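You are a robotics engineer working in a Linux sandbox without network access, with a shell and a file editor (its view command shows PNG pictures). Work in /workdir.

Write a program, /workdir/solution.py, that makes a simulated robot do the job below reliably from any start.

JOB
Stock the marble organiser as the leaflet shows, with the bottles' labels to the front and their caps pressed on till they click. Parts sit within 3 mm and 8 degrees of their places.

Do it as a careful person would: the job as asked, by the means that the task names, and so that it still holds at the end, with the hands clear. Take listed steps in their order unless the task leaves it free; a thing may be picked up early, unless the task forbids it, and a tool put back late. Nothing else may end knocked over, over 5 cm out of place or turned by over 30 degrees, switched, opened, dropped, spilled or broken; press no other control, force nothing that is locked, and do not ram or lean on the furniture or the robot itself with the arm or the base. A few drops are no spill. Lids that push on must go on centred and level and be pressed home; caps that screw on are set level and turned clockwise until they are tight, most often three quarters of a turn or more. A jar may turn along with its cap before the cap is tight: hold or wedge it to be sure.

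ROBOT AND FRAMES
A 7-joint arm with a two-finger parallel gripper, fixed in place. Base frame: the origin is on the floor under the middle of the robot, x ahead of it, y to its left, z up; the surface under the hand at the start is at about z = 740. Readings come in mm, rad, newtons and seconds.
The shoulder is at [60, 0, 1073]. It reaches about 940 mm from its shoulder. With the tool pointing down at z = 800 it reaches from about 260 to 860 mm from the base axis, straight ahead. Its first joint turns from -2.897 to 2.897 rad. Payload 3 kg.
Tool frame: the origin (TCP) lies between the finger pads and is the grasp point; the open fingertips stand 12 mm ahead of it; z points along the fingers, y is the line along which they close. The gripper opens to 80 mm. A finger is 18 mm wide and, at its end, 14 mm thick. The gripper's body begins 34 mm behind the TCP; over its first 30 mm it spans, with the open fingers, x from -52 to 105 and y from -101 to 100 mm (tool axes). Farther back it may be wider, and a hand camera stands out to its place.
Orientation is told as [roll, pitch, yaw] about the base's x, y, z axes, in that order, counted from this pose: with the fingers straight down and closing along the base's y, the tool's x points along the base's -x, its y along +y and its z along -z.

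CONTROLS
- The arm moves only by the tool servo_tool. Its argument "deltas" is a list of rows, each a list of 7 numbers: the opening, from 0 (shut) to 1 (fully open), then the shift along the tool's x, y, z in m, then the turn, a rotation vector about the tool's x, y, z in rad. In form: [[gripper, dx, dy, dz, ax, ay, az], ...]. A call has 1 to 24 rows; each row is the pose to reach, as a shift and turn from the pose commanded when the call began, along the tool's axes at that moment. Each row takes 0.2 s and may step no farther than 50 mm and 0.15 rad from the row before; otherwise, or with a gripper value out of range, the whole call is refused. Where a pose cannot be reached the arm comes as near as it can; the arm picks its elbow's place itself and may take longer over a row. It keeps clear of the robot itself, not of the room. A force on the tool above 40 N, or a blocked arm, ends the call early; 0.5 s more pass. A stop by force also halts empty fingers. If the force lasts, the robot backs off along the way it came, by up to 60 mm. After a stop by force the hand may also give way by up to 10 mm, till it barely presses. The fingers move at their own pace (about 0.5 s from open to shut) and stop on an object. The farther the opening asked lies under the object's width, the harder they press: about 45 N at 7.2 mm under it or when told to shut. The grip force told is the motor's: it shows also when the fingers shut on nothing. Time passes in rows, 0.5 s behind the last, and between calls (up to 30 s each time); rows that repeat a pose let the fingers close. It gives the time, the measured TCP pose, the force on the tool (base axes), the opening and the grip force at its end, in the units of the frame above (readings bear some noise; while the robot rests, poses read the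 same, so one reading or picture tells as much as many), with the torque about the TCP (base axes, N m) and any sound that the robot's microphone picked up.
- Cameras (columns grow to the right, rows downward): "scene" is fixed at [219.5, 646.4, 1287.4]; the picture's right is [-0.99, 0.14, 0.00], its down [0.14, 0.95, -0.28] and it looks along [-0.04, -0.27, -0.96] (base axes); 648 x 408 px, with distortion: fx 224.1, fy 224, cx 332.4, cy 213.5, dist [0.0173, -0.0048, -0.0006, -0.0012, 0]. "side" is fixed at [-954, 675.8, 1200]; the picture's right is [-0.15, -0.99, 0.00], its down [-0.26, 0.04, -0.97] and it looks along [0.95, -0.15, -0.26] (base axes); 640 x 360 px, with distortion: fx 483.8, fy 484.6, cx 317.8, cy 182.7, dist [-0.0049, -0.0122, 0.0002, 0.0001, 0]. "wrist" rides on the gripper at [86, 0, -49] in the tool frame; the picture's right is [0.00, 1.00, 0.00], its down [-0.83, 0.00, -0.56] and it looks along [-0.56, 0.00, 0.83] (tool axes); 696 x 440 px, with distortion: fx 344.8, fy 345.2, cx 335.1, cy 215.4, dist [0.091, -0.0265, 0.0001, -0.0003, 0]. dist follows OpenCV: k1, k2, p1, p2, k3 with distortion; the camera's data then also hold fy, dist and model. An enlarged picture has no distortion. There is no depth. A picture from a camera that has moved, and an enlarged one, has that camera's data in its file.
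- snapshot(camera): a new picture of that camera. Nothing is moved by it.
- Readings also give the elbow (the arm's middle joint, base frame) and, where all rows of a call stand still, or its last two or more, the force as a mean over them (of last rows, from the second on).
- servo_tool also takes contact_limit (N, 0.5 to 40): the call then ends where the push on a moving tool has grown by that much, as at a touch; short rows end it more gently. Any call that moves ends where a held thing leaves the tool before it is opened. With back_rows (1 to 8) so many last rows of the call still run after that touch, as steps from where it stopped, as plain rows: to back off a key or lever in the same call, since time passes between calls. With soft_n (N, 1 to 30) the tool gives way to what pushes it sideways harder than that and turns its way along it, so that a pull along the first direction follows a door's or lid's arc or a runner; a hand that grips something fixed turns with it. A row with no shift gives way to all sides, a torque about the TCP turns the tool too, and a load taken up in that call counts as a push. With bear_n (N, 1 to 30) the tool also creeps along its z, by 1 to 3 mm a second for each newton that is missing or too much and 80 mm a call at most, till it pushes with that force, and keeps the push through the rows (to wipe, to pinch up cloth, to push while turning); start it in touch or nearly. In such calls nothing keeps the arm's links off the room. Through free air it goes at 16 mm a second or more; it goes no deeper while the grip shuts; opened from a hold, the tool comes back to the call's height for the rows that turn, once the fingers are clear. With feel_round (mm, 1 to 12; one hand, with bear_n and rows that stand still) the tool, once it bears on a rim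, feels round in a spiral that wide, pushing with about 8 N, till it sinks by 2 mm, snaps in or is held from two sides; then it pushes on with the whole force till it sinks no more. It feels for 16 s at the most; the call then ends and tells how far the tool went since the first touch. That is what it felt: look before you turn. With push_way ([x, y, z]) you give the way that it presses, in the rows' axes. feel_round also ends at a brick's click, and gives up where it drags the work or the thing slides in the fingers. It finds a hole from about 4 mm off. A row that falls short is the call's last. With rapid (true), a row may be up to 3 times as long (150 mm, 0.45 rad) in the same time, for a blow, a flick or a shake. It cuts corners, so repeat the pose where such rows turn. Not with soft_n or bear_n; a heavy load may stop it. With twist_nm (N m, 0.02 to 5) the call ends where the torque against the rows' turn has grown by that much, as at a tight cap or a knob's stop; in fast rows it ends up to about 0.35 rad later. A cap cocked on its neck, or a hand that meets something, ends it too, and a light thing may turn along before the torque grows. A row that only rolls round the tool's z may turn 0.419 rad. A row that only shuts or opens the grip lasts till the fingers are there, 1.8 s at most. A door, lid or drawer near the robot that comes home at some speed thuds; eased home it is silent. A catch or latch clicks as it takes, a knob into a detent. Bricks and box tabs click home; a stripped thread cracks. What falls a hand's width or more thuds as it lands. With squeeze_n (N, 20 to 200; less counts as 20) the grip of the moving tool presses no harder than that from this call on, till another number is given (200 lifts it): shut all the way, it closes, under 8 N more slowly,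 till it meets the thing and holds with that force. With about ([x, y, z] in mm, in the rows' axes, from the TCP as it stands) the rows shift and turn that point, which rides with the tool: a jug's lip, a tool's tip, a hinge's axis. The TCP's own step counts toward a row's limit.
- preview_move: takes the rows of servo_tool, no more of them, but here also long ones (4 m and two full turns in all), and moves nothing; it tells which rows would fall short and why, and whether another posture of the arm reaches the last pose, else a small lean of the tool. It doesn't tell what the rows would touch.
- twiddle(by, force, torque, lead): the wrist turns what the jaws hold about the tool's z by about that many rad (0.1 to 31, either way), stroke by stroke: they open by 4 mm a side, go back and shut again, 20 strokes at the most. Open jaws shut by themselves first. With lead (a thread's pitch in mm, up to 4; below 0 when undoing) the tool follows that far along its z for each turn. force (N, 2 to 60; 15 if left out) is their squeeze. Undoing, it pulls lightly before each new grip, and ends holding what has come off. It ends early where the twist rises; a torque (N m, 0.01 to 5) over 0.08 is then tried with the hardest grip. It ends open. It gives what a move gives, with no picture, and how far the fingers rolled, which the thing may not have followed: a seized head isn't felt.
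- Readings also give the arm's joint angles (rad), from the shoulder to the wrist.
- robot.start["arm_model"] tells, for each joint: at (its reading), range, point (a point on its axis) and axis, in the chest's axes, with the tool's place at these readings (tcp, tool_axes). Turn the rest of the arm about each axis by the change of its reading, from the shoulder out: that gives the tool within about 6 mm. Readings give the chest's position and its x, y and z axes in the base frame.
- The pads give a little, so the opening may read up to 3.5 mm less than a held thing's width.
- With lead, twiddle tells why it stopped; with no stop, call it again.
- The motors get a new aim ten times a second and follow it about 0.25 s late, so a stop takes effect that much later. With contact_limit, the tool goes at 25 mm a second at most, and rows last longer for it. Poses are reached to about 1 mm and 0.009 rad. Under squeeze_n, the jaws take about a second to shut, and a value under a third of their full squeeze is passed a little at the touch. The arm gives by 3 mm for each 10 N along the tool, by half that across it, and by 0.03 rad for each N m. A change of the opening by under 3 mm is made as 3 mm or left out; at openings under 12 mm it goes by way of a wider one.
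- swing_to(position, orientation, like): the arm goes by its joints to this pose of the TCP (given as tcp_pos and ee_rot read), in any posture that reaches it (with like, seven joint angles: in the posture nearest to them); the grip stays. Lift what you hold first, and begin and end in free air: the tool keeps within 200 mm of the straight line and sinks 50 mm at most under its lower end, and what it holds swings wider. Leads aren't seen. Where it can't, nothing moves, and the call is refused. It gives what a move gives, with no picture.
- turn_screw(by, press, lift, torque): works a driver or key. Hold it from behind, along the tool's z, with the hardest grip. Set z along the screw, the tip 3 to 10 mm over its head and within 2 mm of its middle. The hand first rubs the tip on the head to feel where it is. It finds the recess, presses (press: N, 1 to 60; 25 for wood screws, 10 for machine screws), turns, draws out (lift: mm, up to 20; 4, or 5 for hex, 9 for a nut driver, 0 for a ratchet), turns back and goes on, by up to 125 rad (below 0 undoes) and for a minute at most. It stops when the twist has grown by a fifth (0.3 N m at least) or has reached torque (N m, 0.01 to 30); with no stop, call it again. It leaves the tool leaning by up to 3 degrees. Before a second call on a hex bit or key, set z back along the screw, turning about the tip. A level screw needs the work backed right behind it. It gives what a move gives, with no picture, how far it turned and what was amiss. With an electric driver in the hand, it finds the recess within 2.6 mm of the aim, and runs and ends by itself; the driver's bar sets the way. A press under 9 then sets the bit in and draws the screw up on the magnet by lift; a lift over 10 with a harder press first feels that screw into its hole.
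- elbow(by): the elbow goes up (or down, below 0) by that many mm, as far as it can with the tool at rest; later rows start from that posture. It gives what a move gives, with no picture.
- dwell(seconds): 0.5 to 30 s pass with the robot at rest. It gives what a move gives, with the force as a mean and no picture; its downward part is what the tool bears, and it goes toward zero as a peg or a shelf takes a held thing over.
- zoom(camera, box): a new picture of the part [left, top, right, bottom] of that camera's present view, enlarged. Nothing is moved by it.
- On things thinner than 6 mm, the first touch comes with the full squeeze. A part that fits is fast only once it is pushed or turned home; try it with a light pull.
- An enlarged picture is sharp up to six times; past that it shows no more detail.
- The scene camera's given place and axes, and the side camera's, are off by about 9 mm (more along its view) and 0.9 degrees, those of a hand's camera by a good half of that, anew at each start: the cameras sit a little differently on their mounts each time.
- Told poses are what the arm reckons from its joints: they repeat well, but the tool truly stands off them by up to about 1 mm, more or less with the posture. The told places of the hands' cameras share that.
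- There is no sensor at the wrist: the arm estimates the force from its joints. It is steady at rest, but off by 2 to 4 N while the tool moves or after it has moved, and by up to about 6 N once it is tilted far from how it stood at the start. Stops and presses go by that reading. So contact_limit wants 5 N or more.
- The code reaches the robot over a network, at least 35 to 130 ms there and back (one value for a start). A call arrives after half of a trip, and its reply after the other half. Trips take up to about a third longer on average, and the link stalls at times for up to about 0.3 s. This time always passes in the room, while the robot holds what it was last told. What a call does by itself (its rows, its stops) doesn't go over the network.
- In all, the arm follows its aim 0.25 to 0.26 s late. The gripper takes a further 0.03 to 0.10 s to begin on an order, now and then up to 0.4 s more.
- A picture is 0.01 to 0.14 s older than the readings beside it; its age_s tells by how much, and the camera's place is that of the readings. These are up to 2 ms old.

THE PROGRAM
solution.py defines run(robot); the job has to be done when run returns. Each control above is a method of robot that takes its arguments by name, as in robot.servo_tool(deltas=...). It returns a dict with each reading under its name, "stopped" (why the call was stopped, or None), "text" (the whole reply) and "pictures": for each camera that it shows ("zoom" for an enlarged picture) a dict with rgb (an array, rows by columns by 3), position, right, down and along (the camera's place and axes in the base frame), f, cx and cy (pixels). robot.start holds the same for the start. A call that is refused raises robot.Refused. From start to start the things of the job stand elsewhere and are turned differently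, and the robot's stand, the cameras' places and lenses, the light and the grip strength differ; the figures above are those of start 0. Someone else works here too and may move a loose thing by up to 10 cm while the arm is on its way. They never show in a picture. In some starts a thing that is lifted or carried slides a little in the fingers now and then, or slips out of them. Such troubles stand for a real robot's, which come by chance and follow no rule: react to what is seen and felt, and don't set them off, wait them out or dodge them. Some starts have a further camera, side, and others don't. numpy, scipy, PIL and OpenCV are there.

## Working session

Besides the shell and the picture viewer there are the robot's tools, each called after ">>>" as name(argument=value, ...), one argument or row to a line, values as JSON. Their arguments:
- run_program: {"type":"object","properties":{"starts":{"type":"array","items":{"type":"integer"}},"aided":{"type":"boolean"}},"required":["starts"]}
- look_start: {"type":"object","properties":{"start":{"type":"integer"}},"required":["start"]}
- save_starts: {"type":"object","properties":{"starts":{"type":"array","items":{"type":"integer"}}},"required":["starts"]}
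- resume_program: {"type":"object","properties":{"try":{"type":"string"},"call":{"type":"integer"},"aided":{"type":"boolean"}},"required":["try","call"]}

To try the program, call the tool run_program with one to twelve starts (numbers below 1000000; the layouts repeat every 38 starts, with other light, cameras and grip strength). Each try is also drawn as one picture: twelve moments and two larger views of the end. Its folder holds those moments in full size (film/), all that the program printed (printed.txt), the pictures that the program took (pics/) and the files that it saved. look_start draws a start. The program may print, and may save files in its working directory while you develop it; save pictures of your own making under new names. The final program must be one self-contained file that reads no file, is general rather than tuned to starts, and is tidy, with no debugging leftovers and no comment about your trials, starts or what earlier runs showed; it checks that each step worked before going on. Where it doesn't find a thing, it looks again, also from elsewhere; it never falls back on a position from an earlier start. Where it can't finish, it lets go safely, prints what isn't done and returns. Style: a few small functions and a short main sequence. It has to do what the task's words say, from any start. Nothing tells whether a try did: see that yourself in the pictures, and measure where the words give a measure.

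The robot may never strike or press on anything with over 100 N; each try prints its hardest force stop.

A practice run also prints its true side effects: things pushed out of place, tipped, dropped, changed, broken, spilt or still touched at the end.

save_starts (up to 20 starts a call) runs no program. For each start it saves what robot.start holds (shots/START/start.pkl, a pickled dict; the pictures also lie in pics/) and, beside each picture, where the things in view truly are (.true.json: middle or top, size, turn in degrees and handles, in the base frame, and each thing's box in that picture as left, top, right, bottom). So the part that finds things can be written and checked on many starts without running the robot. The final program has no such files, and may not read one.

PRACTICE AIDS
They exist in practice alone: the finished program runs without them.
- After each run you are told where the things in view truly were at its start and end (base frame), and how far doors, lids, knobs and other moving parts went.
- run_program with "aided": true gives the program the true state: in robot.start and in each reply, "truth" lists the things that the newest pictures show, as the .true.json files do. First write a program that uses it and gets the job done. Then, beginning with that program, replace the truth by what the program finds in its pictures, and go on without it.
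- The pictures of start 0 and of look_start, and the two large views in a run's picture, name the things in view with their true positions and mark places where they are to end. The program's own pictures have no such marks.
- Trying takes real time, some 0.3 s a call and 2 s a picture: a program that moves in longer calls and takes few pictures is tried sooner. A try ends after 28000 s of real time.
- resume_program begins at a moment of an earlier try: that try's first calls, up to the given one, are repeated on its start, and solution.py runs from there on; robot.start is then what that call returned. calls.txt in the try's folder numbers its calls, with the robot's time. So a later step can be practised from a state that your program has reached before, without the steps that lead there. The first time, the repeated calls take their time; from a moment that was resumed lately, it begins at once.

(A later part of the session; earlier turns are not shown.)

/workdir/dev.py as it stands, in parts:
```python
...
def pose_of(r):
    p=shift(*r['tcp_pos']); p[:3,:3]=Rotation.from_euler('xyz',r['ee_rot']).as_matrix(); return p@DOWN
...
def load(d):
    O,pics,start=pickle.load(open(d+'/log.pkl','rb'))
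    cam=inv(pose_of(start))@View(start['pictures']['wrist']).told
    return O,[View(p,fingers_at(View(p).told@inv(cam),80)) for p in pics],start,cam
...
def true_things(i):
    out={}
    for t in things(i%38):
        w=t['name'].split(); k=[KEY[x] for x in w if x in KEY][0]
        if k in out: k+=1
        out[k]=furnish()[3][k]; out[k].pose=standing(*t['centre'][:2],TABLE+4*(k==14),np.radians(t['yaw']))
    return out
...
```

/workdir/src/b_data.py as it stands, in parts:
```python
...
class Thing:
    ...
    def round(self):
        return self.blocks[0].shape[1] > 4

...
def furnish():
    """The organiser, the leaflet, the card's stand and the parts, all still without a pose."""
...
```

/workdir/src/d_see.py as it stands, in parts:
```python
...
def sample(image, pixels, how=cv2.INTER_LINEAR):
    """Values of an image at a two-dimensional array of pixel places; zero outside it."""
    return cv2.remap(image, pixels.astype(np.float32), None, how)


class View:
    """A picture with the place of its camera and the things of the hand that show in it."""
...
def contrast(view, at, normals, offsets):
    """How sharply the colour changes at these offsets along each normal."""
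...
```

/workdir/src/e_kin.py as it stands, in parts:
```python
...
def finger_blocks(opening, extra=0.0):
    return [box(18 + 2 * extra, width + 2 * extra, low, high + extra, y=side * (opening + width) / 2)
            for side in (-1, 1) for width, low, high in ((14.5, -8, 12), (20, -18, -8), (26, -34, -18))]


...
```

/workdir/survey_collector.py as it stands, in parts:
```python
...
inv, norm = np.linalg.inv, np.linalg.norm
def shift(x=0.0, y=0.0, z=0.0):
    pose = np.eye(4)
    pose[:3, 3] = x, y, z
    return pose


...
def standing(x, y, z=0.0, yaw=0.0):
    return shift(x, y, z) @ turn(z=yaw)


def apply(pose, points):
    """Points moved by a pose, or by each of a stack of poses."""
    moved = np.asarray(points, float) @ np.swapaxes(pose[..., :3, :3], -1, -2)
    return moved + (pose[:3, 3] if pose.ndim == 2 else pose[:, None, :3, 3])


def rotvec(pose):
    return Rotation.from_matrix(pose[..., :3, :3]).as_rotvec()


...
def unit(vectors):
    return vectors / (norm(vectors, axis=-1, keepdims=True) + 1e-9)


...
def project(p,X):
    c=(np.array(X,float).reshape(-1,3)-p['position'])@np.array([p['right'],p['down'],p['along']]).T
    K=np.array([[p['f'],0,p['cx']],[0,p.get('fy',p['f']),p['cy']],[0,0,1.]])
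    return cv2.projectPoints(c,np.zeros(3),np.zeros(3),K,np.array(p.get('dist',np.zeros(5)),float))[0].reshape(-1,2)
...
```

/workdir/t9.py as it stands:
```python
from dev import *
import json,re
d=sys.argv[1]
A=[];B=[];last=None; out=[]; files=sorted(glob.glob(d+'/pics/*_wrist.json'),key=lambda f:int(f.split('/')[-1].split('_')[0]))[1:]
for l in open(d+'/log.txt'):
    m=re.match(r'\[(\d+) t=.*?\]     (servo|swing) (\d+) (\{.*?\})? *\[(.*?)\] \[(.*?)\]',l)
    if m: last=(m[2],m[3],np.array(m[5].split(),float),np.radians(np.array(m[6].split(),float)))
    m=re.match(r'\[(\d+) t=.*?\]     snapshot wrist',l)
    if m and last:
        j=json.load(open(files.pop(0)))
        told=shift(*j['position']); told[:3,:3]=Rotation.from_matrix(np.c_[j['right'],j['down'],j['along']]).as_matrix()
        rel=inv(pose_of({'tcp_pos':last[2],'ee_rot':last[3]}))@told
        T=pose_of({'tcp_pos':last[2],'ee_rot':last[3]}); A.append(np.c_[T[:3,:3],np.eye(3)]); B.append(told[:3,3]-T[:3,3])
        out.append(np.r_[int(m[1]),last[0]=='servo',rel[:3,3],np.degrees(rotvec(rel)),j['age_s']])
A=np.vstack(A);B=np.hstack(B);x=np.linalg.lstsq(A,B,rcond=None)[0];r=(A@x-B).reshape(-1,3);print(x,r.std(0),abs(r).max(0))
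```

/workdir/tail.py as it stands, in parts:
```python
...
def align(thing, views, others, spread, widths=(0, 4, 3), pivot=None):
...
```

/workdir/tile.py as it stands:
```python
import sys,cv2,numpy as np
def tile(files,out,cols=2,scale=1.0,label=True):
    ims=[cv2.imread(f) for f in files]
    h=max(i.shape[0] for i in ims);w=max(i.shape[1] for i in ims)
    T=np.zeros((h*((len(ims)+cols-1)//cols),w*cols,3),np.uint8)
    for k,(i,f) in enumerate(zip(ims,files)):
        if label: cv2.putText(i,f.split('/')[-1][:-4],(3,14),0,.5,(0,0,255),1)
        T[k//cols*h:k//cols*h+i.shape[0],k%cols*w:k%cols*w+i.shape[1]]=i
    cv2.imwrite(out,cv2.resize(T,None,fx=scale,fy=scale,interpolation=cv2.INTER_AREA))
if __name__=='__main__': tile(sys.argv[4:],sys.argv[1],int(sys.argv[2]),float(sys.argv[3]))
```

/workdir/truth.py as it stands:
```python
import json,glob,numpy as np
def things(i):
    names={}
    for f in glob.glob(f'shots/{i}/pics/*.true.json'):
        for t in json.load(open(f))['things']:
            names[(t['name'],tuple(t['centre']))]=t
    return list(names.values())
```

```bash
cd /workdir; cat >> t9.py <<'EOF'
out=np.array(out)
for o,e in zip(out,r):
    if norm(e)>0.65: print(o[:2],e,o[5:8]-out[:,5:8].mean(0))
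print(np.percentile(norm(r,axis=1),[50,75,90,95]))
for k in (0,1): print(k,r[out[:,1]==k].mean(0),r[out[:,1]==k].std(0))
EOF
python3 t9.py runs/015_start0; cd runs/015_start0; grep -v 'spot ->\|label_turn' log.txt | awk -F'[][ ]' '$2>=736 && $2<=760' | cut -c1-200 | sed 's/ cpu=[0-9]*//'; grep -n 'TAKE cork' log.txt | head -1
```

```text
[ 85.98   0.02 -47.74   1.88  -0.13   0.79] [0.2  0.19 0.22] [1.03 0.8  1.28]
[46.  1.] [-0.27 -0.04 -0.62] [ 0.12 -0.01  0.03]
[95.  0.] [-0.57 -0.58 -0.42] [-0.01 -0.02  0.05]
[168.   0.] [-0.36 -0.8  -0.17] [0.04 0.08 0.02]
[178.   0.] [-0.11 -0.53 -1.12] [-0.07  0.11 -0.06]
[197.   0.] [-0.32  0.56 -0.07] [-0.08  0.05  0.05]
[216.   0.] [1.03 0.13 0.13] [ 0.1  -0.17 -0.01]
[232.   0.] [-0.3   0.64  0.03] [-0.06  0.09  0.06]
[388.   0.] [-0.44  0.1  -0.52] [-0.07  0.03  0.04]
[490.   0.] [ 0.13  0.2  -0.67] [0.1  0.17 0.08]
[502.   0.] [ 0.47  0.05 -0.62] [ 0.09  0.14 -0.02]
[576.   1.] [0.17 0.15 1.03] [-0.01  0.07 -0.02]
[642.   0.] [ 0.23  0.26 -0.57] [ 0.16  0.1  -0.08]
[659.   0.] [ 0.8  -0.1   0.03] [ 0.05 -0.01  0.09]
[690.   0.] [0.35 0.29 1.28] [0.07 0.1  0.07]
[1040.    0.] [0.63 0.01 0.18] [ 0.03  0.02 -0.01]
[1052.    0.] [ 0.03  0.34 -0.87] [-0.02  0.15  0.13]
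[1098.    0.] [ 0.23 -0.67 -0.27] [ 0.11 -0.06  0.02]
[0.27 0.37 0.52 0.63]
0 [-0. -0. -0.] [0.2  0.2  0.22]
1 [0.04 0.02 0.01] [0.18 0.14 0.24]
[736 t=1383]     snapshot wrist
[736 t=1383]  align#90 card n=1 s=0.74 d=[-2.   1.3 -3.9] rv[-0.  -0.1 -0. ] -> [416.4 343.3 794.9] rv[ -0.2   0.1 -44.8]
[736 t=1383]  align#91 organiser n=1 s=0.56 d=[-0.1 -0.3  0.6] rv[ 0.   0.  -0.2] -> [341.6 410.3 740.6] rv[  0.    0.  -45.1]
[736 t=1383] SINK
[737 t=1384]     servo 2  [411.5 344.6 819.7] [ -0.2   0.1 -44.8] F [-0.9  1.1  1.9] gap 3.0 18.4  
[738 t=1386]     servo 4 {'contact_limit': 7} [411.3 344.4 804.2] [ -0.2   0.1 -44.8] F [0.6 0.6 2.6] gap 3.0 18.3  
[739 t=1387]     servo 12 {'contact_limit': 6} [411.4 344.  803. ] [ -0.2   0.1 -45.3] F [0.7 0.2 2.8] gap 3.0 18.4 STOP stopped in row 4: the force on the tool changed by as much as was asked
[739 t=1387]   sink -> False
[740 t=1389]     servo 4  [410.8 344.6 817.7] [ -0.2   0.1 -45.3] F [ 0.3  2.1 -0.1] gap 3.0 18.0  
[741 t=1390]     servo 2  [410.7 344.5 834. ] [ -0.2   0.1 -45.3] F [-0.7  0.1 -0.5] gap 3.0 17.7  
[742 t=1390]     snapshot wrist
[742 t=1390]  align#92 card n=1 s=0.56 d=[ 0.6 -0.2  1.9] rv[-0.   4.3 -0. ] -> [410.3 346.2 789. ] rv[  1.6   4.2 -45.3]
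[742 t=1390]  align#93 organiser n=1 s=0.56 d=[-0.3 -0.2  0.4] rv[ 0.   0.  -0.1] -> [341.5 410.4 740.4] rv[  0.    0.  -45.1]
[742 t=1390] SINK
[743 t=1391]     servo 2  [411.3 344.4 821.6] [  0.1  -4.2 -44.9] F [0.4 0.2 2.4] gap 3.0 18.2  
[744 t=1392]     servo 4 {'contact_limit': 7} [411.2 344.3 805.2] [  0.1  -4.2 -44.9] F [0.2 0.9 2.2] gap 3.0 17.9  
[745 t=1394]     servo 12 {'contact_limit': 6} [410.5 345.3 800.7] [  0.1  -4.2 -44.9] F [0.3 1.7 2.1] gap 3.0 18.3 STOP stopped in row 6: the force on the tool changed by as much as was asked
[746 t=1398]     servo 3 {'bear_n': 8, 'feel_round': 4, 'push_way': [0.07387819042127651, 2.3323168823200152e-17, 0.9972672725904909]} [411.1 343.8 793.3] [  0.1  -3.1 -44.9] F [1.2 2.2 1.6] g
[746 t=1398]   sink -> True
[747 t=1399]     servo 1 {'squeeze_n': 20} [411.1 343.8 793.2] [  0.   -3.1 -44.9] F [1.7 1.9 1.5] gap 11.0 0.0  
[748 t=1401]     servo 6  [411.4 342.9 852.6] [  0.   -3.1 -44.9] F [-0.2  0.3  0.7] gap 11.0 0.0  
[748 t=1401] IN_PLACE card
[749 t=1402]     servo 1 {'squeeze_n': 20} [411.6 343.  852.7] [  0.   -3.1 -44.9] F [-0.1  0.3  1. ] gap 80.0 0.0  
[750 t=1403]     servo 1  [411.6 343.1 860. ] [  0.   -3.1 -44.9] F [ 0.5 -0.5  0.4] gap 80.0 0.0  
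[751 t=1405]     swing 0  [392.5 340.1 884.1] [ 0.  0. 10.] F [-0.7  0.6 -0.1] gap 80.0 0.0  
[752 t=1405]     snapshot wrist
[753 t=1408]     swing 0  [410.  322.1 883.8] [ 0.1  0.1 80.2] F [1.2 2.3 1. ] gap 80.0 0.1  
[754 t=1408]     snapshot wrist
[754 t=1408]  align#94 card n=2 s=0.90 d=[ 2.   0.7 -4.1] rv[ 0.2 -1.6 -0.3] -> [414.5 343.1 744.1] rv[  0.1  -0.5 -45.2]
[754 t=1408]   in_place -> True
[754 t=1408]   stock -> True
[754 t=1408] STOCK cotton pad jar
[754 t=1408]   choose -> staged=False grasp [ 0.  0. 32.] rpy[ 0.  0. 60.] open 66 target [ 54. -56.   6.] rv[ 0.  0. 30.]
[754 t=1408] TAKE cotton pad jar
[755 t=1410]     servo 1 {'squeeze_n': 20} [410.  322.1 883.8] [ 0.1  0.1 80.1] F [1.2 2.3 1. ] gap 65.0 0.0  
[756 t=1412]     swing 0  [395.  119.7 832.3] [ 0.3  0.  15. ] F [0.5 2.8 1.3] gap 65.0 0.0  
[757 t=1412]     snapshot wrist
[757 t=1412]  align#95 cotton pad jar n=1 s=0.76 d=[-0.6 -0.7  0. ] rv[ 0.  0. -0.] -> [394.6 120.  740. ] rv[  0.   0. -45.]
[758 t=1415]     servo 13 {'contact_limit': 7} [394.4 120.  772.3] [ 0.2  0.1 15.2] F [-0.6  0.2  0.8] gap 65.0 0.0  
[759 t=1415]     snapshot wrist
[759 t=1415]  align#96 cotton pad jar n=2 s=0.74 d=[ 0.1  0.3 -0.7] rv[ 0.  0. -0.] -> [395.  120.2 739.3] rv[  0.   0. -45.]
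[760 t=1417]     servo 1 {'squeeze_n': 20} [394.6 120.  772.3] [ 0.2  0.1 15.2] F [-0.6  0.   0.8] gap 49.8 17.3  
1345:[818 t=1507 cpu=125] TAKE cork
```

```bash
cd /workdir/runs/015_start0; grep -v 'spot ->\|label_turn' log.txt | awk -F'[][ ]' '$2>=793 && $2<=826' | cut -c1-200 | sed 's/ cpu=[0-9]*//'
```

```text
[793 t=1470]     servo 1 {'squeeze_n': 20} [387.5 254.5 882.8] [-0.2 -0.1 80. ] F [0.9 3.  1.1] gap 31.9 0.0  
[794 t=1473]     swing 0  [763.5 253.9 824.5] [-0.1  0.  15.1] F [-1.4  2.   1.2] gap 31.9 0.1  
[795 t=1473]     snapshot wrist
[795 t=1473]  align#105 bamboo lid n=1 s=0.71 d=[-0.3 -1.   0. ] rv[ 0.  0. -0.] -> [762.4 253.2 740. ] rv[  0.   0. -45.]
[796 t=1477]     servo 13 {'contact_limit': 7} [762.4 253.4 764.7] [-0.1  0.  15.1] F [0.6 0.5 2.1] gap 31.9 0.1  
[797 t=1477]     snapshot wrist
[797 t=1477]  align#106 bamboo lid n=2 s=0.69 d=[-0.1  0.1 -0.3] rv[ 0.  0. -0.] -> [762.5 253.3 739.7] rv[  0.   0. -45.]
[798 t=1479]     servo 1 {'squeeze_n': 20} [762.3 253.4 764.6] [-0.1  0.  15.1] F [0.7 0.5 2.2] gap 14.8 17.2  
[799 t=1480]     servo 5  [762.1 253.1 825.1] [-0.1  0.  15.1] F [ 0.   0.8 -0.3] gap 14.8 17.7  
[799 t=1480] SET_DOWN bamboo lid
[800 t=1481]     servo 1  [761.9 253.1 859.9] [-0.1  0.1 15.1] F [1.3 2.3 1. ] gap 14.8 17.6  
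[801 t=1484]     swing 0  [339.9 332.1 859.8] [ 0.2 -0.3 44.7] F [1.7 2.2 1.4] gap 14.8 17.8  
[802 t=1485]     servo 1  [340.3 332.4 852.9] [ 0.2 -0.3 44.7] F [0.1 1.2 1.4] gap 14.8 17.4  
[803 t=1485]     snapshot wrist
[803 t=1485]  align#107 bamboo lid n=1 s=0.66 d=[ 1.1 -1.4 -0.7] rv[ 0.  -0.8 -0. ] -> [340.9 331.1 828.7] rv[  1.   -0.5 -15.3]
[803 t=1485]  align#108 cotton pad jar n=1 s=0.76 d=[-0.   0.1  0.2] rv[-0. -0.  0.] -> [340.7 332.4 745.3] rv[  0.2   0.  -15.2]
[803 t=1485] SINK
[804 t=1486]     servo 2  [340.4 333.4 837.3] [ 0.3  0.4 44.7] F [-1.9  0.   3.8] gap 14.8 17.9  
[805 t=1488]     servo 4 {'contact_limit': 7} [340.  334.3 821.4] [ 0.3  0.4 44.7] F [ 0.  -0.1  2.4] gap 14.8 17.8  
[806 t=1490]     servo 12 {'contact_limit': 6} [340.4 333.7 807.8] [ 0.3  0.4 44.7] F [-1.   1.   3.8] gap 14.8 17.6 STOP stopped in row 11: the force on the tool changed by as much as was ask
[806 t=1490]   sink -> True
[807 t=1492]     servo 1 {'squeeze_n': 20} [340.4 333.8 807.7] [ 0.   0.8 44.7] F [-0.1  0.2  4. ] gap 22.8 0.0  
[808 t=1493]     servo 6  [340.  333.  868.2] [ 0.   0.8 44.7] F [-0.4 -0.5 -0.4] gap 22.8 0.0  
[808 t=1493] PRESS bamboo lid
[809 t=1495]     servo 1 {'squeeze_n': 20} [340.  333.1 868.1] [ 0.   0.8 44.7] F [-0.5 -0.6 -0.3] gap 0.0 11.7  
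[810 t=1496]     swing 0  [340.6 332.4 853.9] [-0.1  0.1 45.2] F [0.1 0.6 2.6] gap 0.0 11.8  
[811 t=1498]     servo 5 {'contact_limit': 7} [340.6 332.7 824.7] [-0.1  0.  45.2] F [-0.8  0.9  5.2] gap 0.0 12.5  
[812 t=1500]     servo 9 {'contact_limit': 15} [340.5 332.8 820.1] [-0.1  0.1 45.2] F [-3.8 -0.8 12.6] gap 0.0 12.4 STOP stopped in row 6: the force on the tool changed by as much as was asked
[813 t=1501]     servo 4  [340.2 331.7 853.8] [-0.1  0.1 45.2] F [-0.5  0.6  0. ] gap 0.0 12.0  
[813 t=1501]   press -> True
[813 t=1501] IN_PLACE bamboo lid
[814 t=1502]     servo 1 {'squeeze_n': 20} [340.3 331.8 853.9] [-0.1  0.1 45.2] F [-0.6  0.6  0.1] gap 80.0 0.0  
[815 t=1504]     swing 0  [318.3 328.9 905.4] [ 0.1 -0.2 10. ] F [ 1.6  1.2 -0.9] gap 80.0 0.0  
[816 t=1504]     snapshot wrist
[817 t=1507]     swing 0  [336.7 310.1 905.1] [ 0.  -0.1 80.1] F [-1.4  1.3  0.7] gap 80.0 0.0  
[818 t=1507]     snapshot wrist
[818 t=1507]  align#109 bamboo lid n=2 s=0.84 d=[ 0.7  1.  -1.1] rv[ 1.2 -0.9 -0. ] -> [341.7 333.1 782.6] rv[  1.6  -1.1 -15.3]
[818 t=1507]   in_place -> True
[818 t=1507]   stock -> True
[818 t=1507] STOCK cork
[818 t=1507]   choose -> staged=False grasp [ 0.  0. 22.] rpy[ 0.  0. 90.] open 57 target [ 0.  0. 46.] rv[0. 0. 0.]
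[818 t=1507] TAKE cork
[819 t=1509]     servo 1 {'squeeze_n': 20} [336.7 310.  905.1] [ 0.  -0.1 80.1] F [-1.3  1.2  0.5] gap 57.0 0.0  
[820 t=1512]     swing 0  [566.  447.3 821.8] [ 0.  0. 45.] F [-1.1  1.1  2.3] gap 57.0 0.0  
[821 t=1512]     snapshot wrist
[821 t=1512]  align#110 cork n=1 s=0.88 d=[-0.  -0.6  0. ] rv[ 0.  0. -0.] -> [565.3 447.  740. ] rv[  0.   0. -45.]
[822 t=1515]     servo 13 {'contact_limit': 7} [565.9 447.7 774.2] [ 0.   0.2 45.1] F [-0.1  0.5  2. ] gap 57.0 0.3 STOP stopped in row 13: the force on the tool changed by as much as was aske
[822 t=1515] RECOVER cork
[823 t=1516]     servo 1 {'squeeze_n': 20} [565.7 447.6 774.3] [ 0.   0.2 45.1] F [0.2 1.  1.6] gap 57.0 0.0  
[824 t=1518]     servo 6  [564.8 446.9 833.9] [ 0.  -0.1 45.1] F [ 0.8  1.1 -1.4] gap 57.0 0.1  
[824 t=1518] SEARCH cork
[825 t=1519]     servo 1 {'squeeze_n': 20} [564.8 446.9 833.8] [ 0.  -0.1 45.1] F [ 0.8  1.2 -1.4] gap 80.0 0.2  
[826 t=1522]     swing 0  [492.1 520.6 970.5] [  0.1   0.1 -45. ] F [-0.9 -1.   0.2] gap 80.0 0.1  
```

```bash
cd /workdir/runs/015_start0; python3 ../../tile.py ../../v/a.png 2 0.6 a110.jpg a105.jpg a106.jpg a109.jpg; python3 - <<'EOF'
import sys; sys.path.insert(0,'/workdir')
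import os; os.chdir('/workdir')
from truth import things
for t in things(0):
    if t['name'].split()[0] in('cork','bamboo','black','cotton','bath','smoked','welcome'): print({k:t[k] for k in t if k!='box'})
EOF
```

```text
{'name': 'smoked glass', 'centre': [688.0, 339.0, 779.0], 'size': [54.0, 54.0, 78.0], 'yaw': 2.0, 'tilt': 0, 'foot_top_z': [740.0, 818.0]}
{'name': 'smoked glass', 'centre': [468.0, 232.0, 779.0], 'size': [54.0, 54.0, 78.0], 'yaw': 44.0, 'tilt': 0, 'foot_top_z': [740.0, 818.0]}
{'name': 'cotton pad jar', 'centre': [393.0, 120.0, 762.0], 'size': [50.0, 50.0, 44.0], 'yaw': 134.0, 'tilt': 0, 'foot_top_z': [740.0, 784.0]}
{'name': 'bamboo lid', 'centre': [760.0, 253.0, 752.0], 'size': [50.0, 50.0, 25.0], 'yaw': -92.0, 'tilt': 0, 'foot_top_z': [740.0, 765.0]}
{'name': 'bath salts jar', 'centre': [650.0, 22.0, 767.0], 'size': [42.0, 42.0, 54.0], 'yaw': 122.0, 'tilt': 0, 'foot_top_z': [740.0, 794.0]}
{'name': 'cork stopper', 'centre': [564.0, 447.0, 750.0], 'size': [41.0, 41.0, 21.0], 'yaw': -139.0, 'tilt': 0, 'foot_top_z': [740.0, 761.0]}
{'name': 'welcome card', 'centre': [633.0, 103.0, 772.0], 'size': [64.0, 3.0, 56.0], 'yaw': 45.0, 'tilt': 0, 'foot_top_z': [744.0, 800.0]}
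{'name': 'black bottle cap', 'centre': [-8.0, 625.0, 748.0], 'size': [22.0, 22.0, 16.0], 'yaw': -57.0, 'tilt': 0, 'foot_top_z': [740.0, 756.0]}
```

View /workdir/v/a.png

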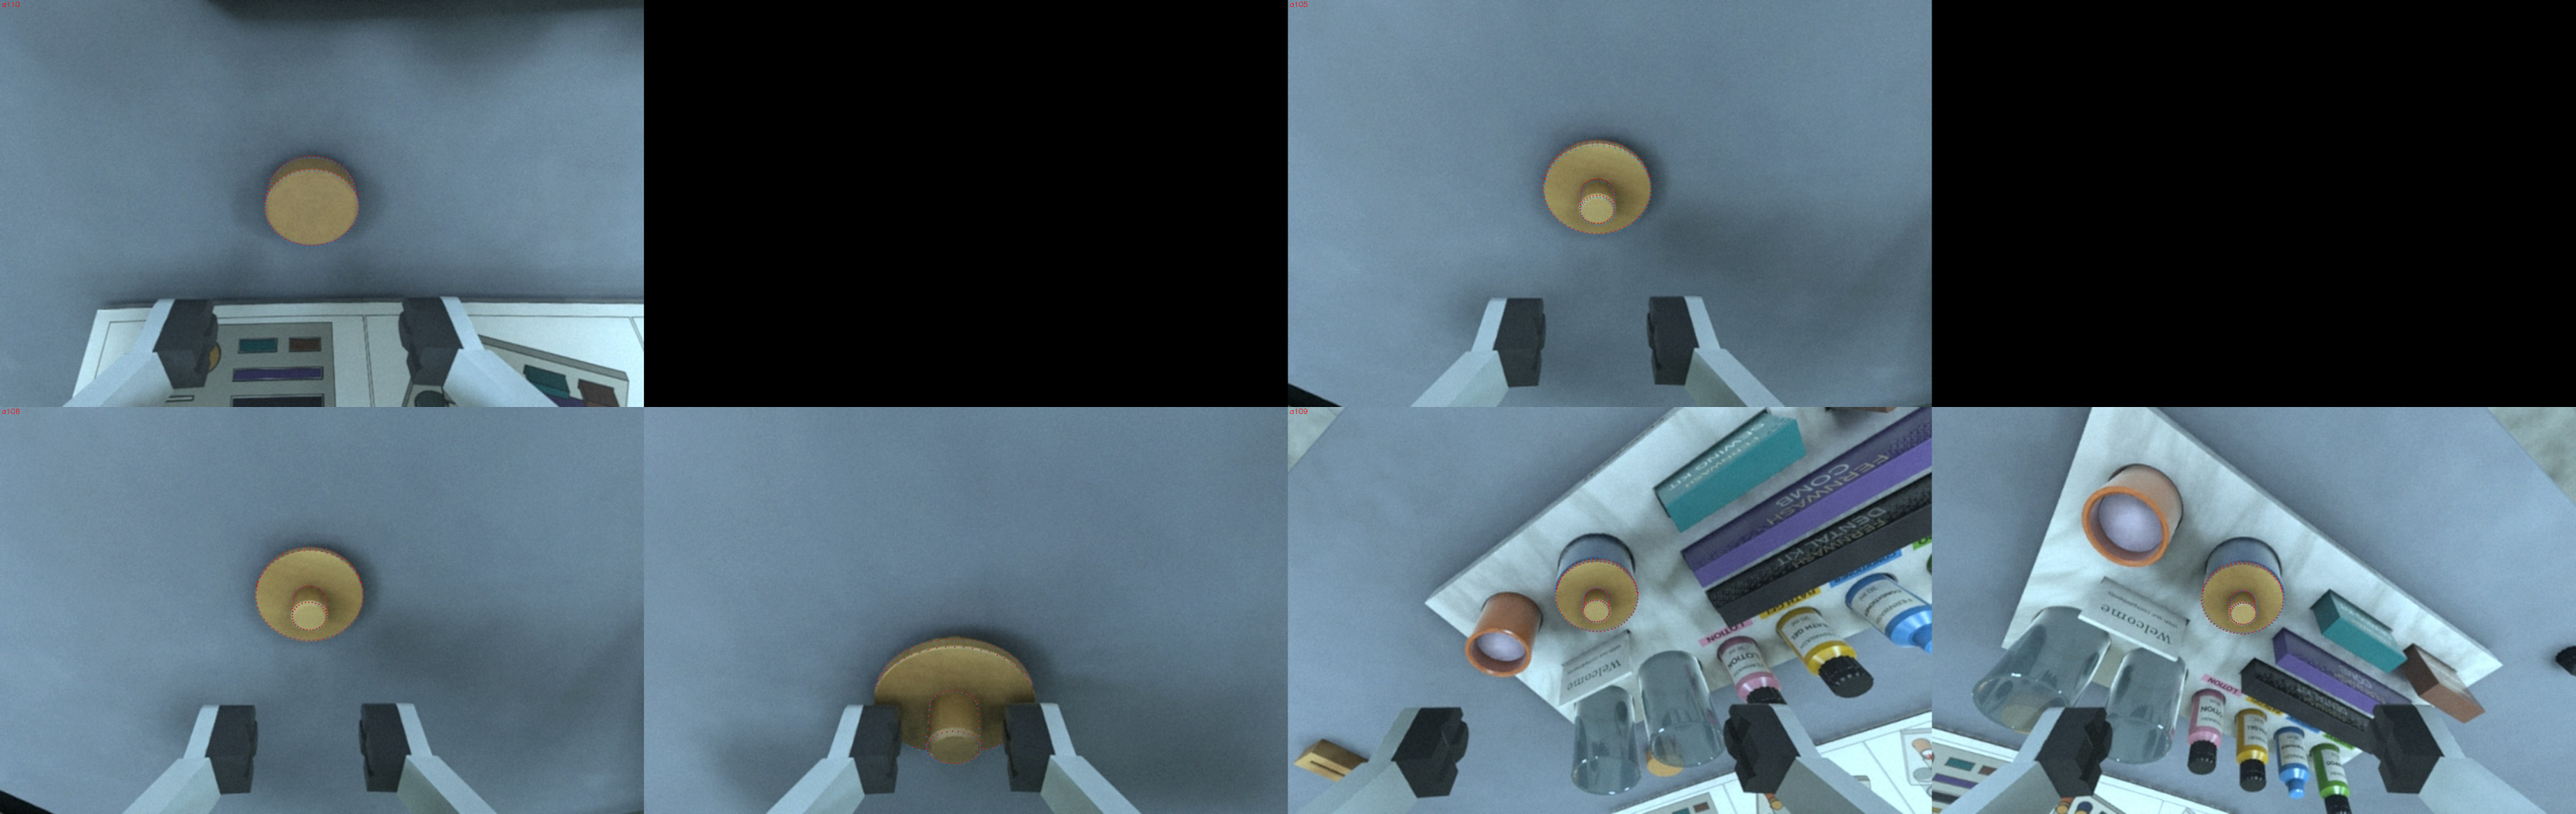

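```bash
cd /workdir/runs/015_start0; python3 ../../tile.py ../../v/a.png 1 0.7 a015.jpg a059.jpg
```

```text
(no output)
```

View /workdir/v/a.png

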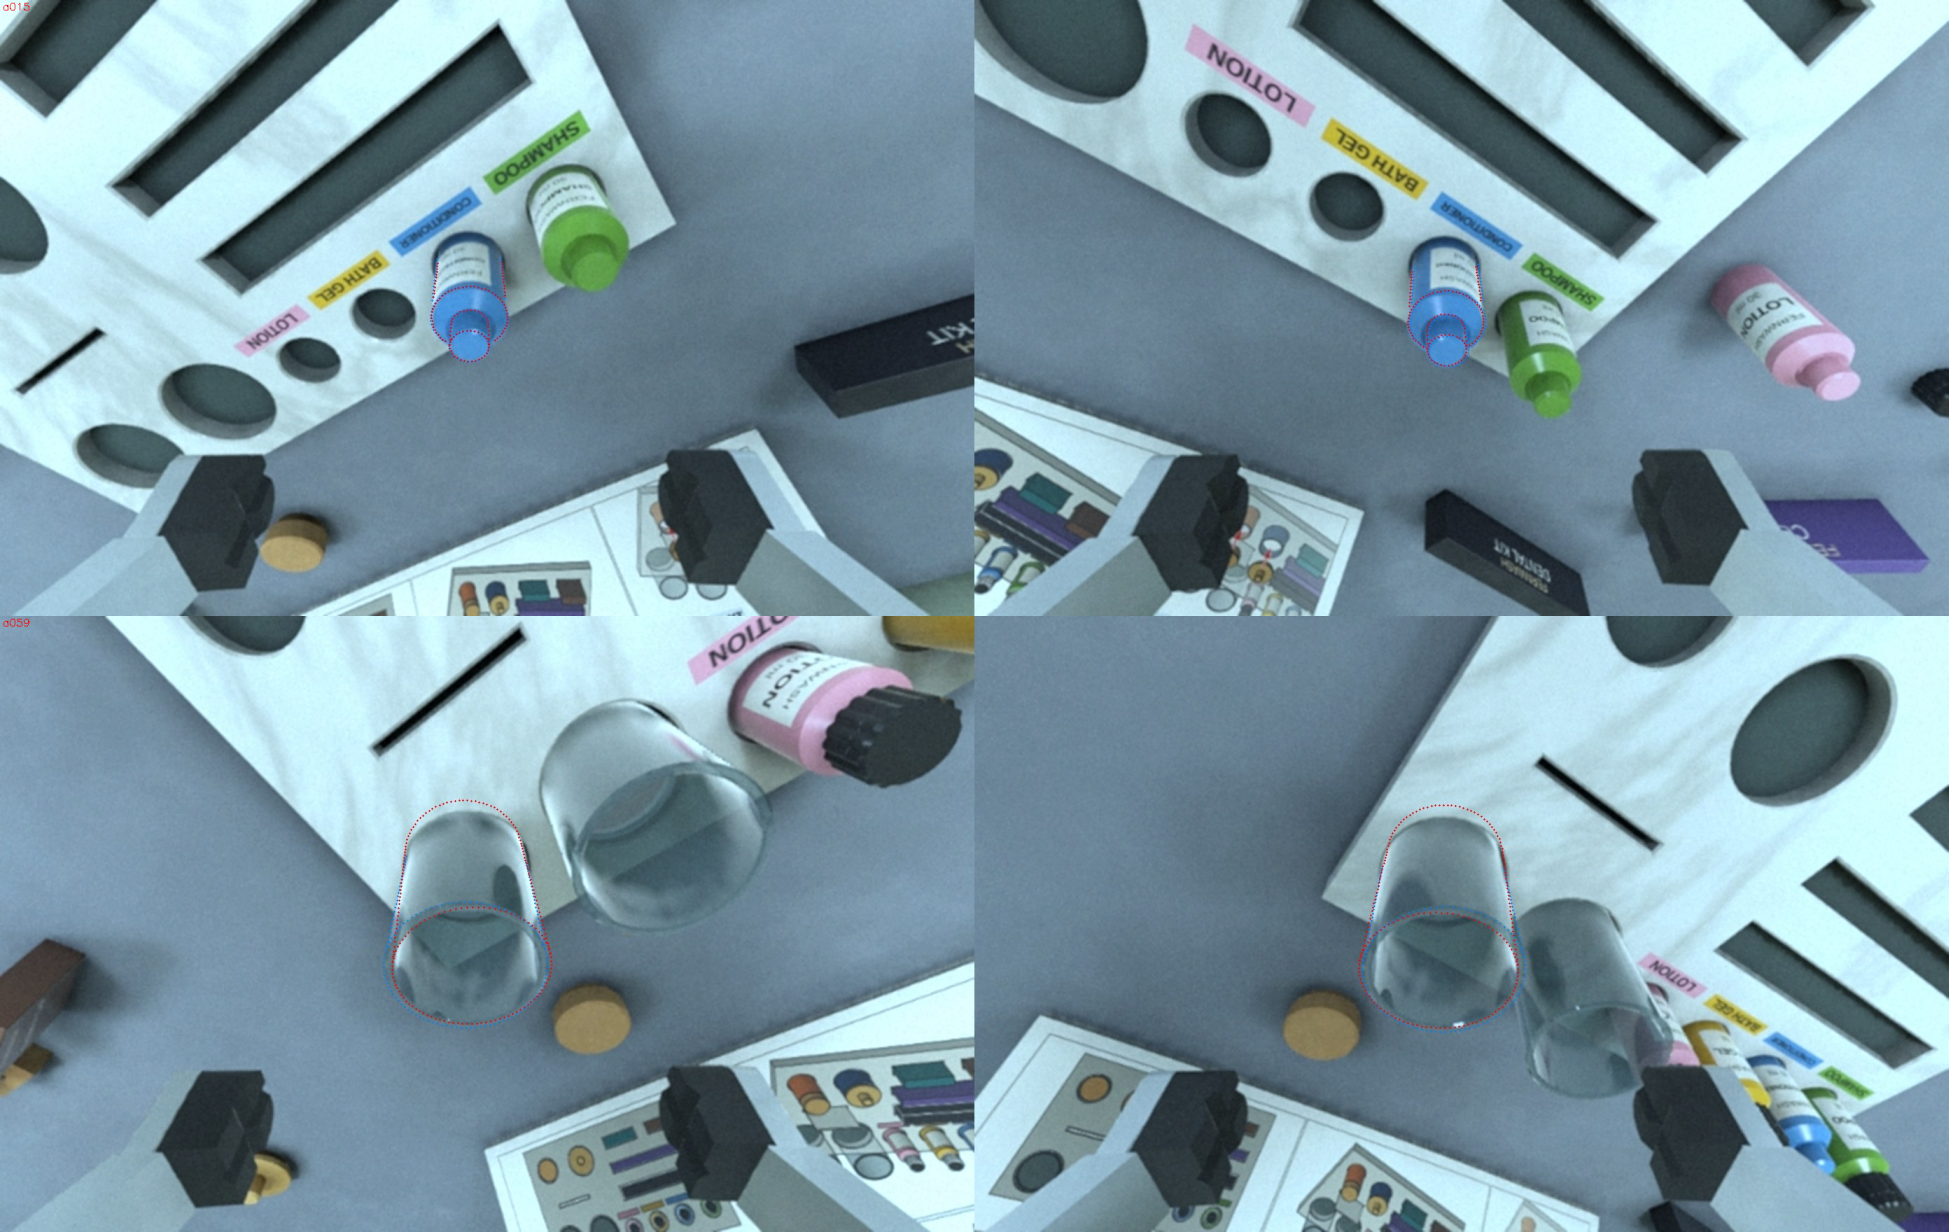

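```bash
cd /workdir; cat t4.py | head -60; cat tile.py; grep -n 'align#\(4\|5\|8\|23\|24\|27\|28\|29\|32\|54\|48\|49\|55\|56\) ' runs/015_start0/log.txt | cut -c1-60
```

```text
exec(open('dev.py').read())
D=[]
for d in sorted(glob.glob('runs/013_*'))[:7]:
    org,V,i=calibrated(d); T=true_things(i); L=list(T.values())+[org]
    for t in T.values(): align(t,V[:12],L,[4,4,0,0,0,0 if t.round else .1])
    T['stand']=Thing('stand','wood',STAND,T[14].pose@shift(z=-4)); T['leaf']=Thing('leaflet','white',LEAFLET,dict(pickle.load(open(d+'/found.pkl','rb')))['leaflet'])
    for v in V: v.image=v.image.astype(np.float16)
    D.append((V[:12],T,L))
def fit(keys,make,x,steps,realign=None,others=True):
    x=np.array(x,float)
    def score(x):
        tot=[]
        for V,T,L in D:
            for k in keys:
                t=T[k]; t.blocks=make(*x)
                for v in V:
                    p,n=outline(v,t,L if others else [])
                    if len(p)>8:
                        s=contrast(v,v.project(apply(t.pose,p)),n,np.arange(-3,3.1,.5))[:,6]; tot.append(s/(s+25))
        return np.concatenate(tot).mean()
    for V,T,L in D:
        for v in V: v.image=np.float32(v.image)
    for sc in (2,1,.5):
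        for j in range(len(x)):
            c=[x+np.eye(len(x))[j]*steps[j]*sc*k for k in (-2,-1,0,1,2)]; x=max(c,key=score)
        score(x)
        if realign:
            for V,T,L in D:
                for k in keys: align(T[k],V,L,realign)
    print(keys,x,round(score(x),3),flush=True)
fit([0,2],lambda d,h,h2,dn,h3:[drum(d,0,h),drum(d,h,h2,dn+1),drum(dn,h2,h3)],[28,51,57,14,67],[.4,1,1,.5,.5])
fit([4],lambda d,h:[drum(d,0,h)],[21.5,15.5],[.4,.5])
fit([8,9],lambda d,h,d2,z:[drum(d,z,h,d2)],[54,78,54,0],[.5,.5,.5,.5])
fit([15],lambda d,h,z:[drum(d,z,h)],[50,44,0],[.5,.5,.5])
fit([16],lambda d,h,z:[drum(d,z,h)],[42,54,0],[.5,.5,.5])
fit([17],lambda d,a,b,k,h:[drum(d,a,b),drum(k,b,h)],[50,7,11,15,24.5],[.4,1,1,.5,.5])
fit([18],lambda d,a,b,d2:[drum(d,a,b,d2)],[41,11,20,41],[.5,1,.5,.5])
fit(['stand'],lambda l,w,h:[box(l,w,0,h)],[84,26,16],[1.5,1.5,1])
fit([14],lambda l,w,h,z:[box(l,w,z,h)],[64,3,56,12],[.5,.4,.5,1])
fit(['leaf'],lambda w,s,z:[np.array([box(w,300,z,z)[0]+[0,150,0],box(w,4,270,270)[0]+[0,s,0]])],[405,190,2],[3,8,1.5],[20,20,0,0,0,.05])
import sys,cv2,numpy as np
def tile(files,out,cols=2,scale=1.0,label=True):
    ims=[cv2.imread(f) for f in files]
    h=max(i.shape[0] for i in ims);w=max(i.shape[1] for i in ims)
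    T=np.zeros((h*((len(ims)+cols-1)//cols),w*cols,3),np.uint8)
    for k,(i,f) in enumerate(zip(ims,files)):
        if label: cv2.putText(i,f.split('/')[-1][:-4],(3,14),0,.5,(0,0,255),1)
        T[k//cols*h:k//cols*h+i.shape[0],k%cols*w:k%cols*w+i.shape[1]]=i
    cv2.imwrite(out,cv2.resize(T,None,fx=scale,fy=scale,interpolation=cv2.INTER_AREA))
if __name__=='__main__': tile(sys.argv[4:],sys.argv[1],int(sys.argv[2]),float(sys.argv[3]))
69:[38 t=85 cpu=15]  align#4 shampoo bottle n=1 s=0.71 d=[-0
72:[40 t=88 cpu=15]  align#5 shampoo bottle n=2 s=0.73 d=[-0
96:[56 t=110 cpu=16]  align#8 shampoo bottle n=2 s=0.64 d=[ 
421:[241 t=479 cpu=59]  align#23 bath gel bottle n=1 s=0.70 
424:[243 t=484 cpu=59]  align#24 bath gel bottle n=2 s=0.80 
448:[259 t=507 cpu=60]  align#27 bath gel bottle n=2 s=0.72 
458:[262 t=512 cpu=60]  align#28 lotion bottle n=1 s=0.71 d=
461:[264 t=516 cpu=61]  align#29 lotion bottle n=2 s=0.79 d=
485:[280 t=539 cpu=61]  align#32 lotion bottle n=2 s=0.70 d=
617:[357 t=667 cpu=66]  align#48 glass n=1 s=0.49 d=[-0.1 -0
620:[359 t=670 cpu=66]  align#49 glass n=2 s=0.64 d=[-0.2  0
651:[379 t=699 cpu=67]  align#54 glass n=2 s=0.78 d=[ 0.6 -0
660:[382 t=703 cpu=68]  align#55 glass n=1 s=0.71 d=[-0.2 -0
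663:[384 t=706 cpu=68]  align#56 glass n=2 s=0.71 d=[-0.1  0
```

```bash
cd /workdir; cat > t10.py <<'EOF'
from dev import *
import json,re
d='runs/015_start0'
files=sorted(glob.glob(d+'/pics/*_wrist.json'),key=lambda f:int(f.split('/')[-1].split('_')[0]))[1:]
S={}
for l in open(d+'/log.txt'):
    m=re.match(r'\[(\d+) t=.*?\]     (servo|swing) (\d+) (\{.*?\})? *\[(.*?)\] \[(.*?)\].*gap ([\d.]+)',l)
    if m: last=(pose_of({'tcp_pos':np.array(m[5].split(),float),'ee_rot':np.radians(np.array(m[6].split(),float))}),float(m[7]))
    m=re.match(r'\[(\d+) t=.*?\]     snapshot wrist',l)
    if m: S[int(m[1])]=(files.pop(0),*last)
E=pickle.load(open(d+'/end.pkl','rb')); mount=E[-1][1]; print(mount[:3,3],np.degrees(rotvec(mount)))
def view(c):
    f,tool,gap=S[c]; j=json.load(open(f)); j['rgb']=cv2.imread(f[:-4]+'png')[:,:,::-1]
    j['position']=np.array(j['position'])-[1.88,-.13,0]
    return View(j,[apply(tool,b) for b in finger_blocks(gap,1.5)],mount)
org=furnish()[0]; org.pose=shift(-1.88,.13)@E[0][1]
def profile(V,pts,nrm_dir,ways,offs):
    out=[]
    for o in offs:
        tot=[]
        for v in V:
            p=pts+o*nrm_dir; at=v.project(p); n=unit(v.project(p+.1*ways)-at)[:,::-1]*[1,-1]
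            ok=sample(v.free,at[:,None],0)[:,0]>0
            if ok.sum()>3: tot.append(contrast(v,at[ok],n[ok],np.arange(-3,3.1,.5))[:,6])
        out.append(np.concatenate(tot).mean())
    return np.array(out)
if __name__=='__main__':
    V=[view(c) for c in (5,7,9,11,13,15,17,19,21,23,25,27,29,31,33,35)]
    # slab foot
    offs=np.arange(-4,4.1,.5)
    for nm,z in (('foot',0),('top',16)):
      tot=0
      for v in V:
        eye=apply(inv(org.pose),v.pose[:3,3])
        for (a,b,n) in (([-172,-106],[172,-106],[0,-1]),([-172,106],[172,106],[0,1]),([-172,-106],[-172,106],[-1,0]),([172,-106],[172,106],[1,0])):
            a,b,n=np.r_[a,z],np.r_[b,z],np.r_[n,0]
            if (eye-a)@n>100:
                try: tot=tot+profile([v],apply(org.pose,np.linspace(a,b,60)),np.array([0,0,1.]),unit(b-a)@org.pose[:3,:3].T,offs)
                except ValueError: pass
      print(nm,dict(zip(offs.tolist(),np.round(tot).tolist())))
EOF
python3 t10.py
```

```text
[ 0.72  2.53 -0.65] [-0.07  0.21  0.45]
foot {-4.0: 141.0, -3.5: 165.0, -3.0: 187.0, -2.5: 205.0, -2.0: 217.0, -1.5: 224.0, -1.0: 225.0, -0.5: 221.0, 0.0: 213.0, 0.5: 201.0, 1.0: 186.0, 1.5: 170.0, 2.0: 153.0, 2.5: 138.0, 3.0: 125.0, 3.5: 114.0, 4.0: 106.0}
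top {-4.0: 392.0, -3.5: 485.0, -3.0: 589.0, -2.5: 700.0, -2.0: 804.0, -1.5: 894.0, -1.0: 956.0, -0.5: 984.0, 0.0: 977.0, 0.5: 937.0, 1.0: 868.0, 1.5: 776.0, 2.0: 668.0, 2.5: 553.0, 3.0: 440.0, 3.5: 340.0, 4.0: 256.0}
```

```bash
cd /workdir; cat > t11.py <<'EOF'
import t10
from t10 import *
for b in org.blocks: b[...,2]=17
V=[view(c) for c in (5,7,9,11,13,15,17,19,21,23,25,27,29,31,33,35)]
T=true_things(0)
print(align(org,V,list(T.values()),[8, 8, 0, 0, 0, 0.02, 6, 6, 6, 0.015, 0.015, 0.015],(8,4,3)))
t10.mount=inv(V[0].told)@V[0].pose; print(t10.mount[:3,3],np.degrees(rotvec(t10.mount)),org.pose[:3,3])
P=furnish()[3]
def inst(k,calls,x,y,z,yaw):
    t=replace(P[k],pose=standing(x,y,z,np.radians(yaw))); W=[view(c) for c in calls]
    return t,W
I={'bottle':[inst(0,(38,40),126,600,740,4),inst(2,(241,243),-3,734,740,-69),inst(3,(262,264),188,574,740,47),inst(1,(59,61),279,635,740,46),inst(0,(54,56),291,560,746,-45),inst(2,(257,259),359,492,746,-45),inst(3,(278,280),394,459,746,-47)],
'glass':[inst(8,(357,359),688,339,740,0),inst(8,(382,384),468,232,740,0),inst(8,(377,379),430,412,746,0),inst(8,(396,398),479,363,746,0)],
'cap':[inst(4,(283,285),-8,625,740,0),inst(4,(307,309),-15,554,740,0),inst(4,(332,334),80,655,740,0)],
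'cotton':[inst(15,(757,759),393,120,740,0)],'lid':[inst(17,(795,797),760,253,740,0)],'cork':[inst(18,(821,),564,447,740,0)],
'dental':[inst(10,(568,570),322,770,740,124.6)],'comb':[inst(11,(589,591),155,757,740,173)],'shower':[inst(12,(610,612),589,159,740,153)],'sewing':[inst(13,(709,711),472,97,740,34)]}
def ring(r,z,a0=-np.pi,a1=np.pi,n=60):
    a=np.linspace(a0,a1,n); nr=np.c_[np.sin(a),-np.cos(a),0*a]
    return r*nr+[0,0,z],np.c_[np.cos(a),np.sin(a),0*a],nr
def score(insts,make):
    tot=[]
    for t,W in insts:
        for v in W:
            p,w,nr=make(); p=apply(t.pose,p); w=w@t.pose[:3,:3].T; nr=nr@t.pose[:3,:3].T
            at=v.project(p); n=unit(v.project(p+.1*w)-at)[:,::-1]*[1,-1]
            ok=(sample(v.free,at[:,None],0)[:,0]>0)&((unit(v.pose[:3,3]-p)*nr).sum(1)>.2)
            if ok.sum()>3: tot.append(contrast(v,at[ok],n[ok],np.arange(-3,3.1,.5))[:,6])
    return round(float(np.concatenate(tot).mean())) if tot else 0
def scan(name,insts,xs,make): print(name,' '.join(f'{x:g}:{score(insts,lambda:make(x))}' for x in xs))
up=lambda r:(r[0],r[1],r[2]*0+[0,0,1])
if __name__=='__main__':
    for k,L in I.items():
        for t,W in L:
            t0=t.pose; s=align(t,W,[],[3,3,3*(len(W)>1),0,0,0 if t.round else .05],(0,4,3)); print(k,round(s,2),t.pose[:3,3]-t0[:3,3])
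EOF
python3 t11.py
```

```text
[ 0.72  2.53 -0.65] [-0.07  0.21  0.45]
0.9486689219002794
[ 0.72  3.1  -1.49] [-0.07  0.21  0.45] [339.93 410.52 740.  ]
bottle 0.73 [-0.06  0.54  2.02]
bottle 0.79 [-0.95 -0.05  2.18]
bottle 0.79 [-0.13  0.29  2.01]
bottle 0.75 [0.35 0.59 1.73]
bottle 0.63 [-0.15 -0.06  0.04]
bottle 0.69 [ 0.34 -0.25  0.07]
bottle 0.68 [-0.    0.3   0.08]
glass 0.72 [ 1.19  0.63 -0.89]
glass 0.79 [ 0.8   0.97 -0.71]
glass 0.8 [ 0.84  0.77 -0.7 ]
glass 0.65 [ 1.78  0.48 -1.51]
cap 0.79 [ 0.14  0.95 -0.63]
cap 0.78 [ 0.18  1.28 -0.39]
cap 0.76 [ 0.24  1.03 -0.13]
cotton 0.75 [0.15 0.28 0.25]
lid 0.69 [0.57 0.5  0.64]
cork 0.88 [-0.2  0.5  0. ]
dental 0.85 [-1.17  1.22 -0.68]
comb 0.87 [ 0.12  0.32 -1.85]
shower 0.85 [ 0.69  0.41 -0.49]
sewing 0.91 [ 1.18  0.13 -0.28]
```

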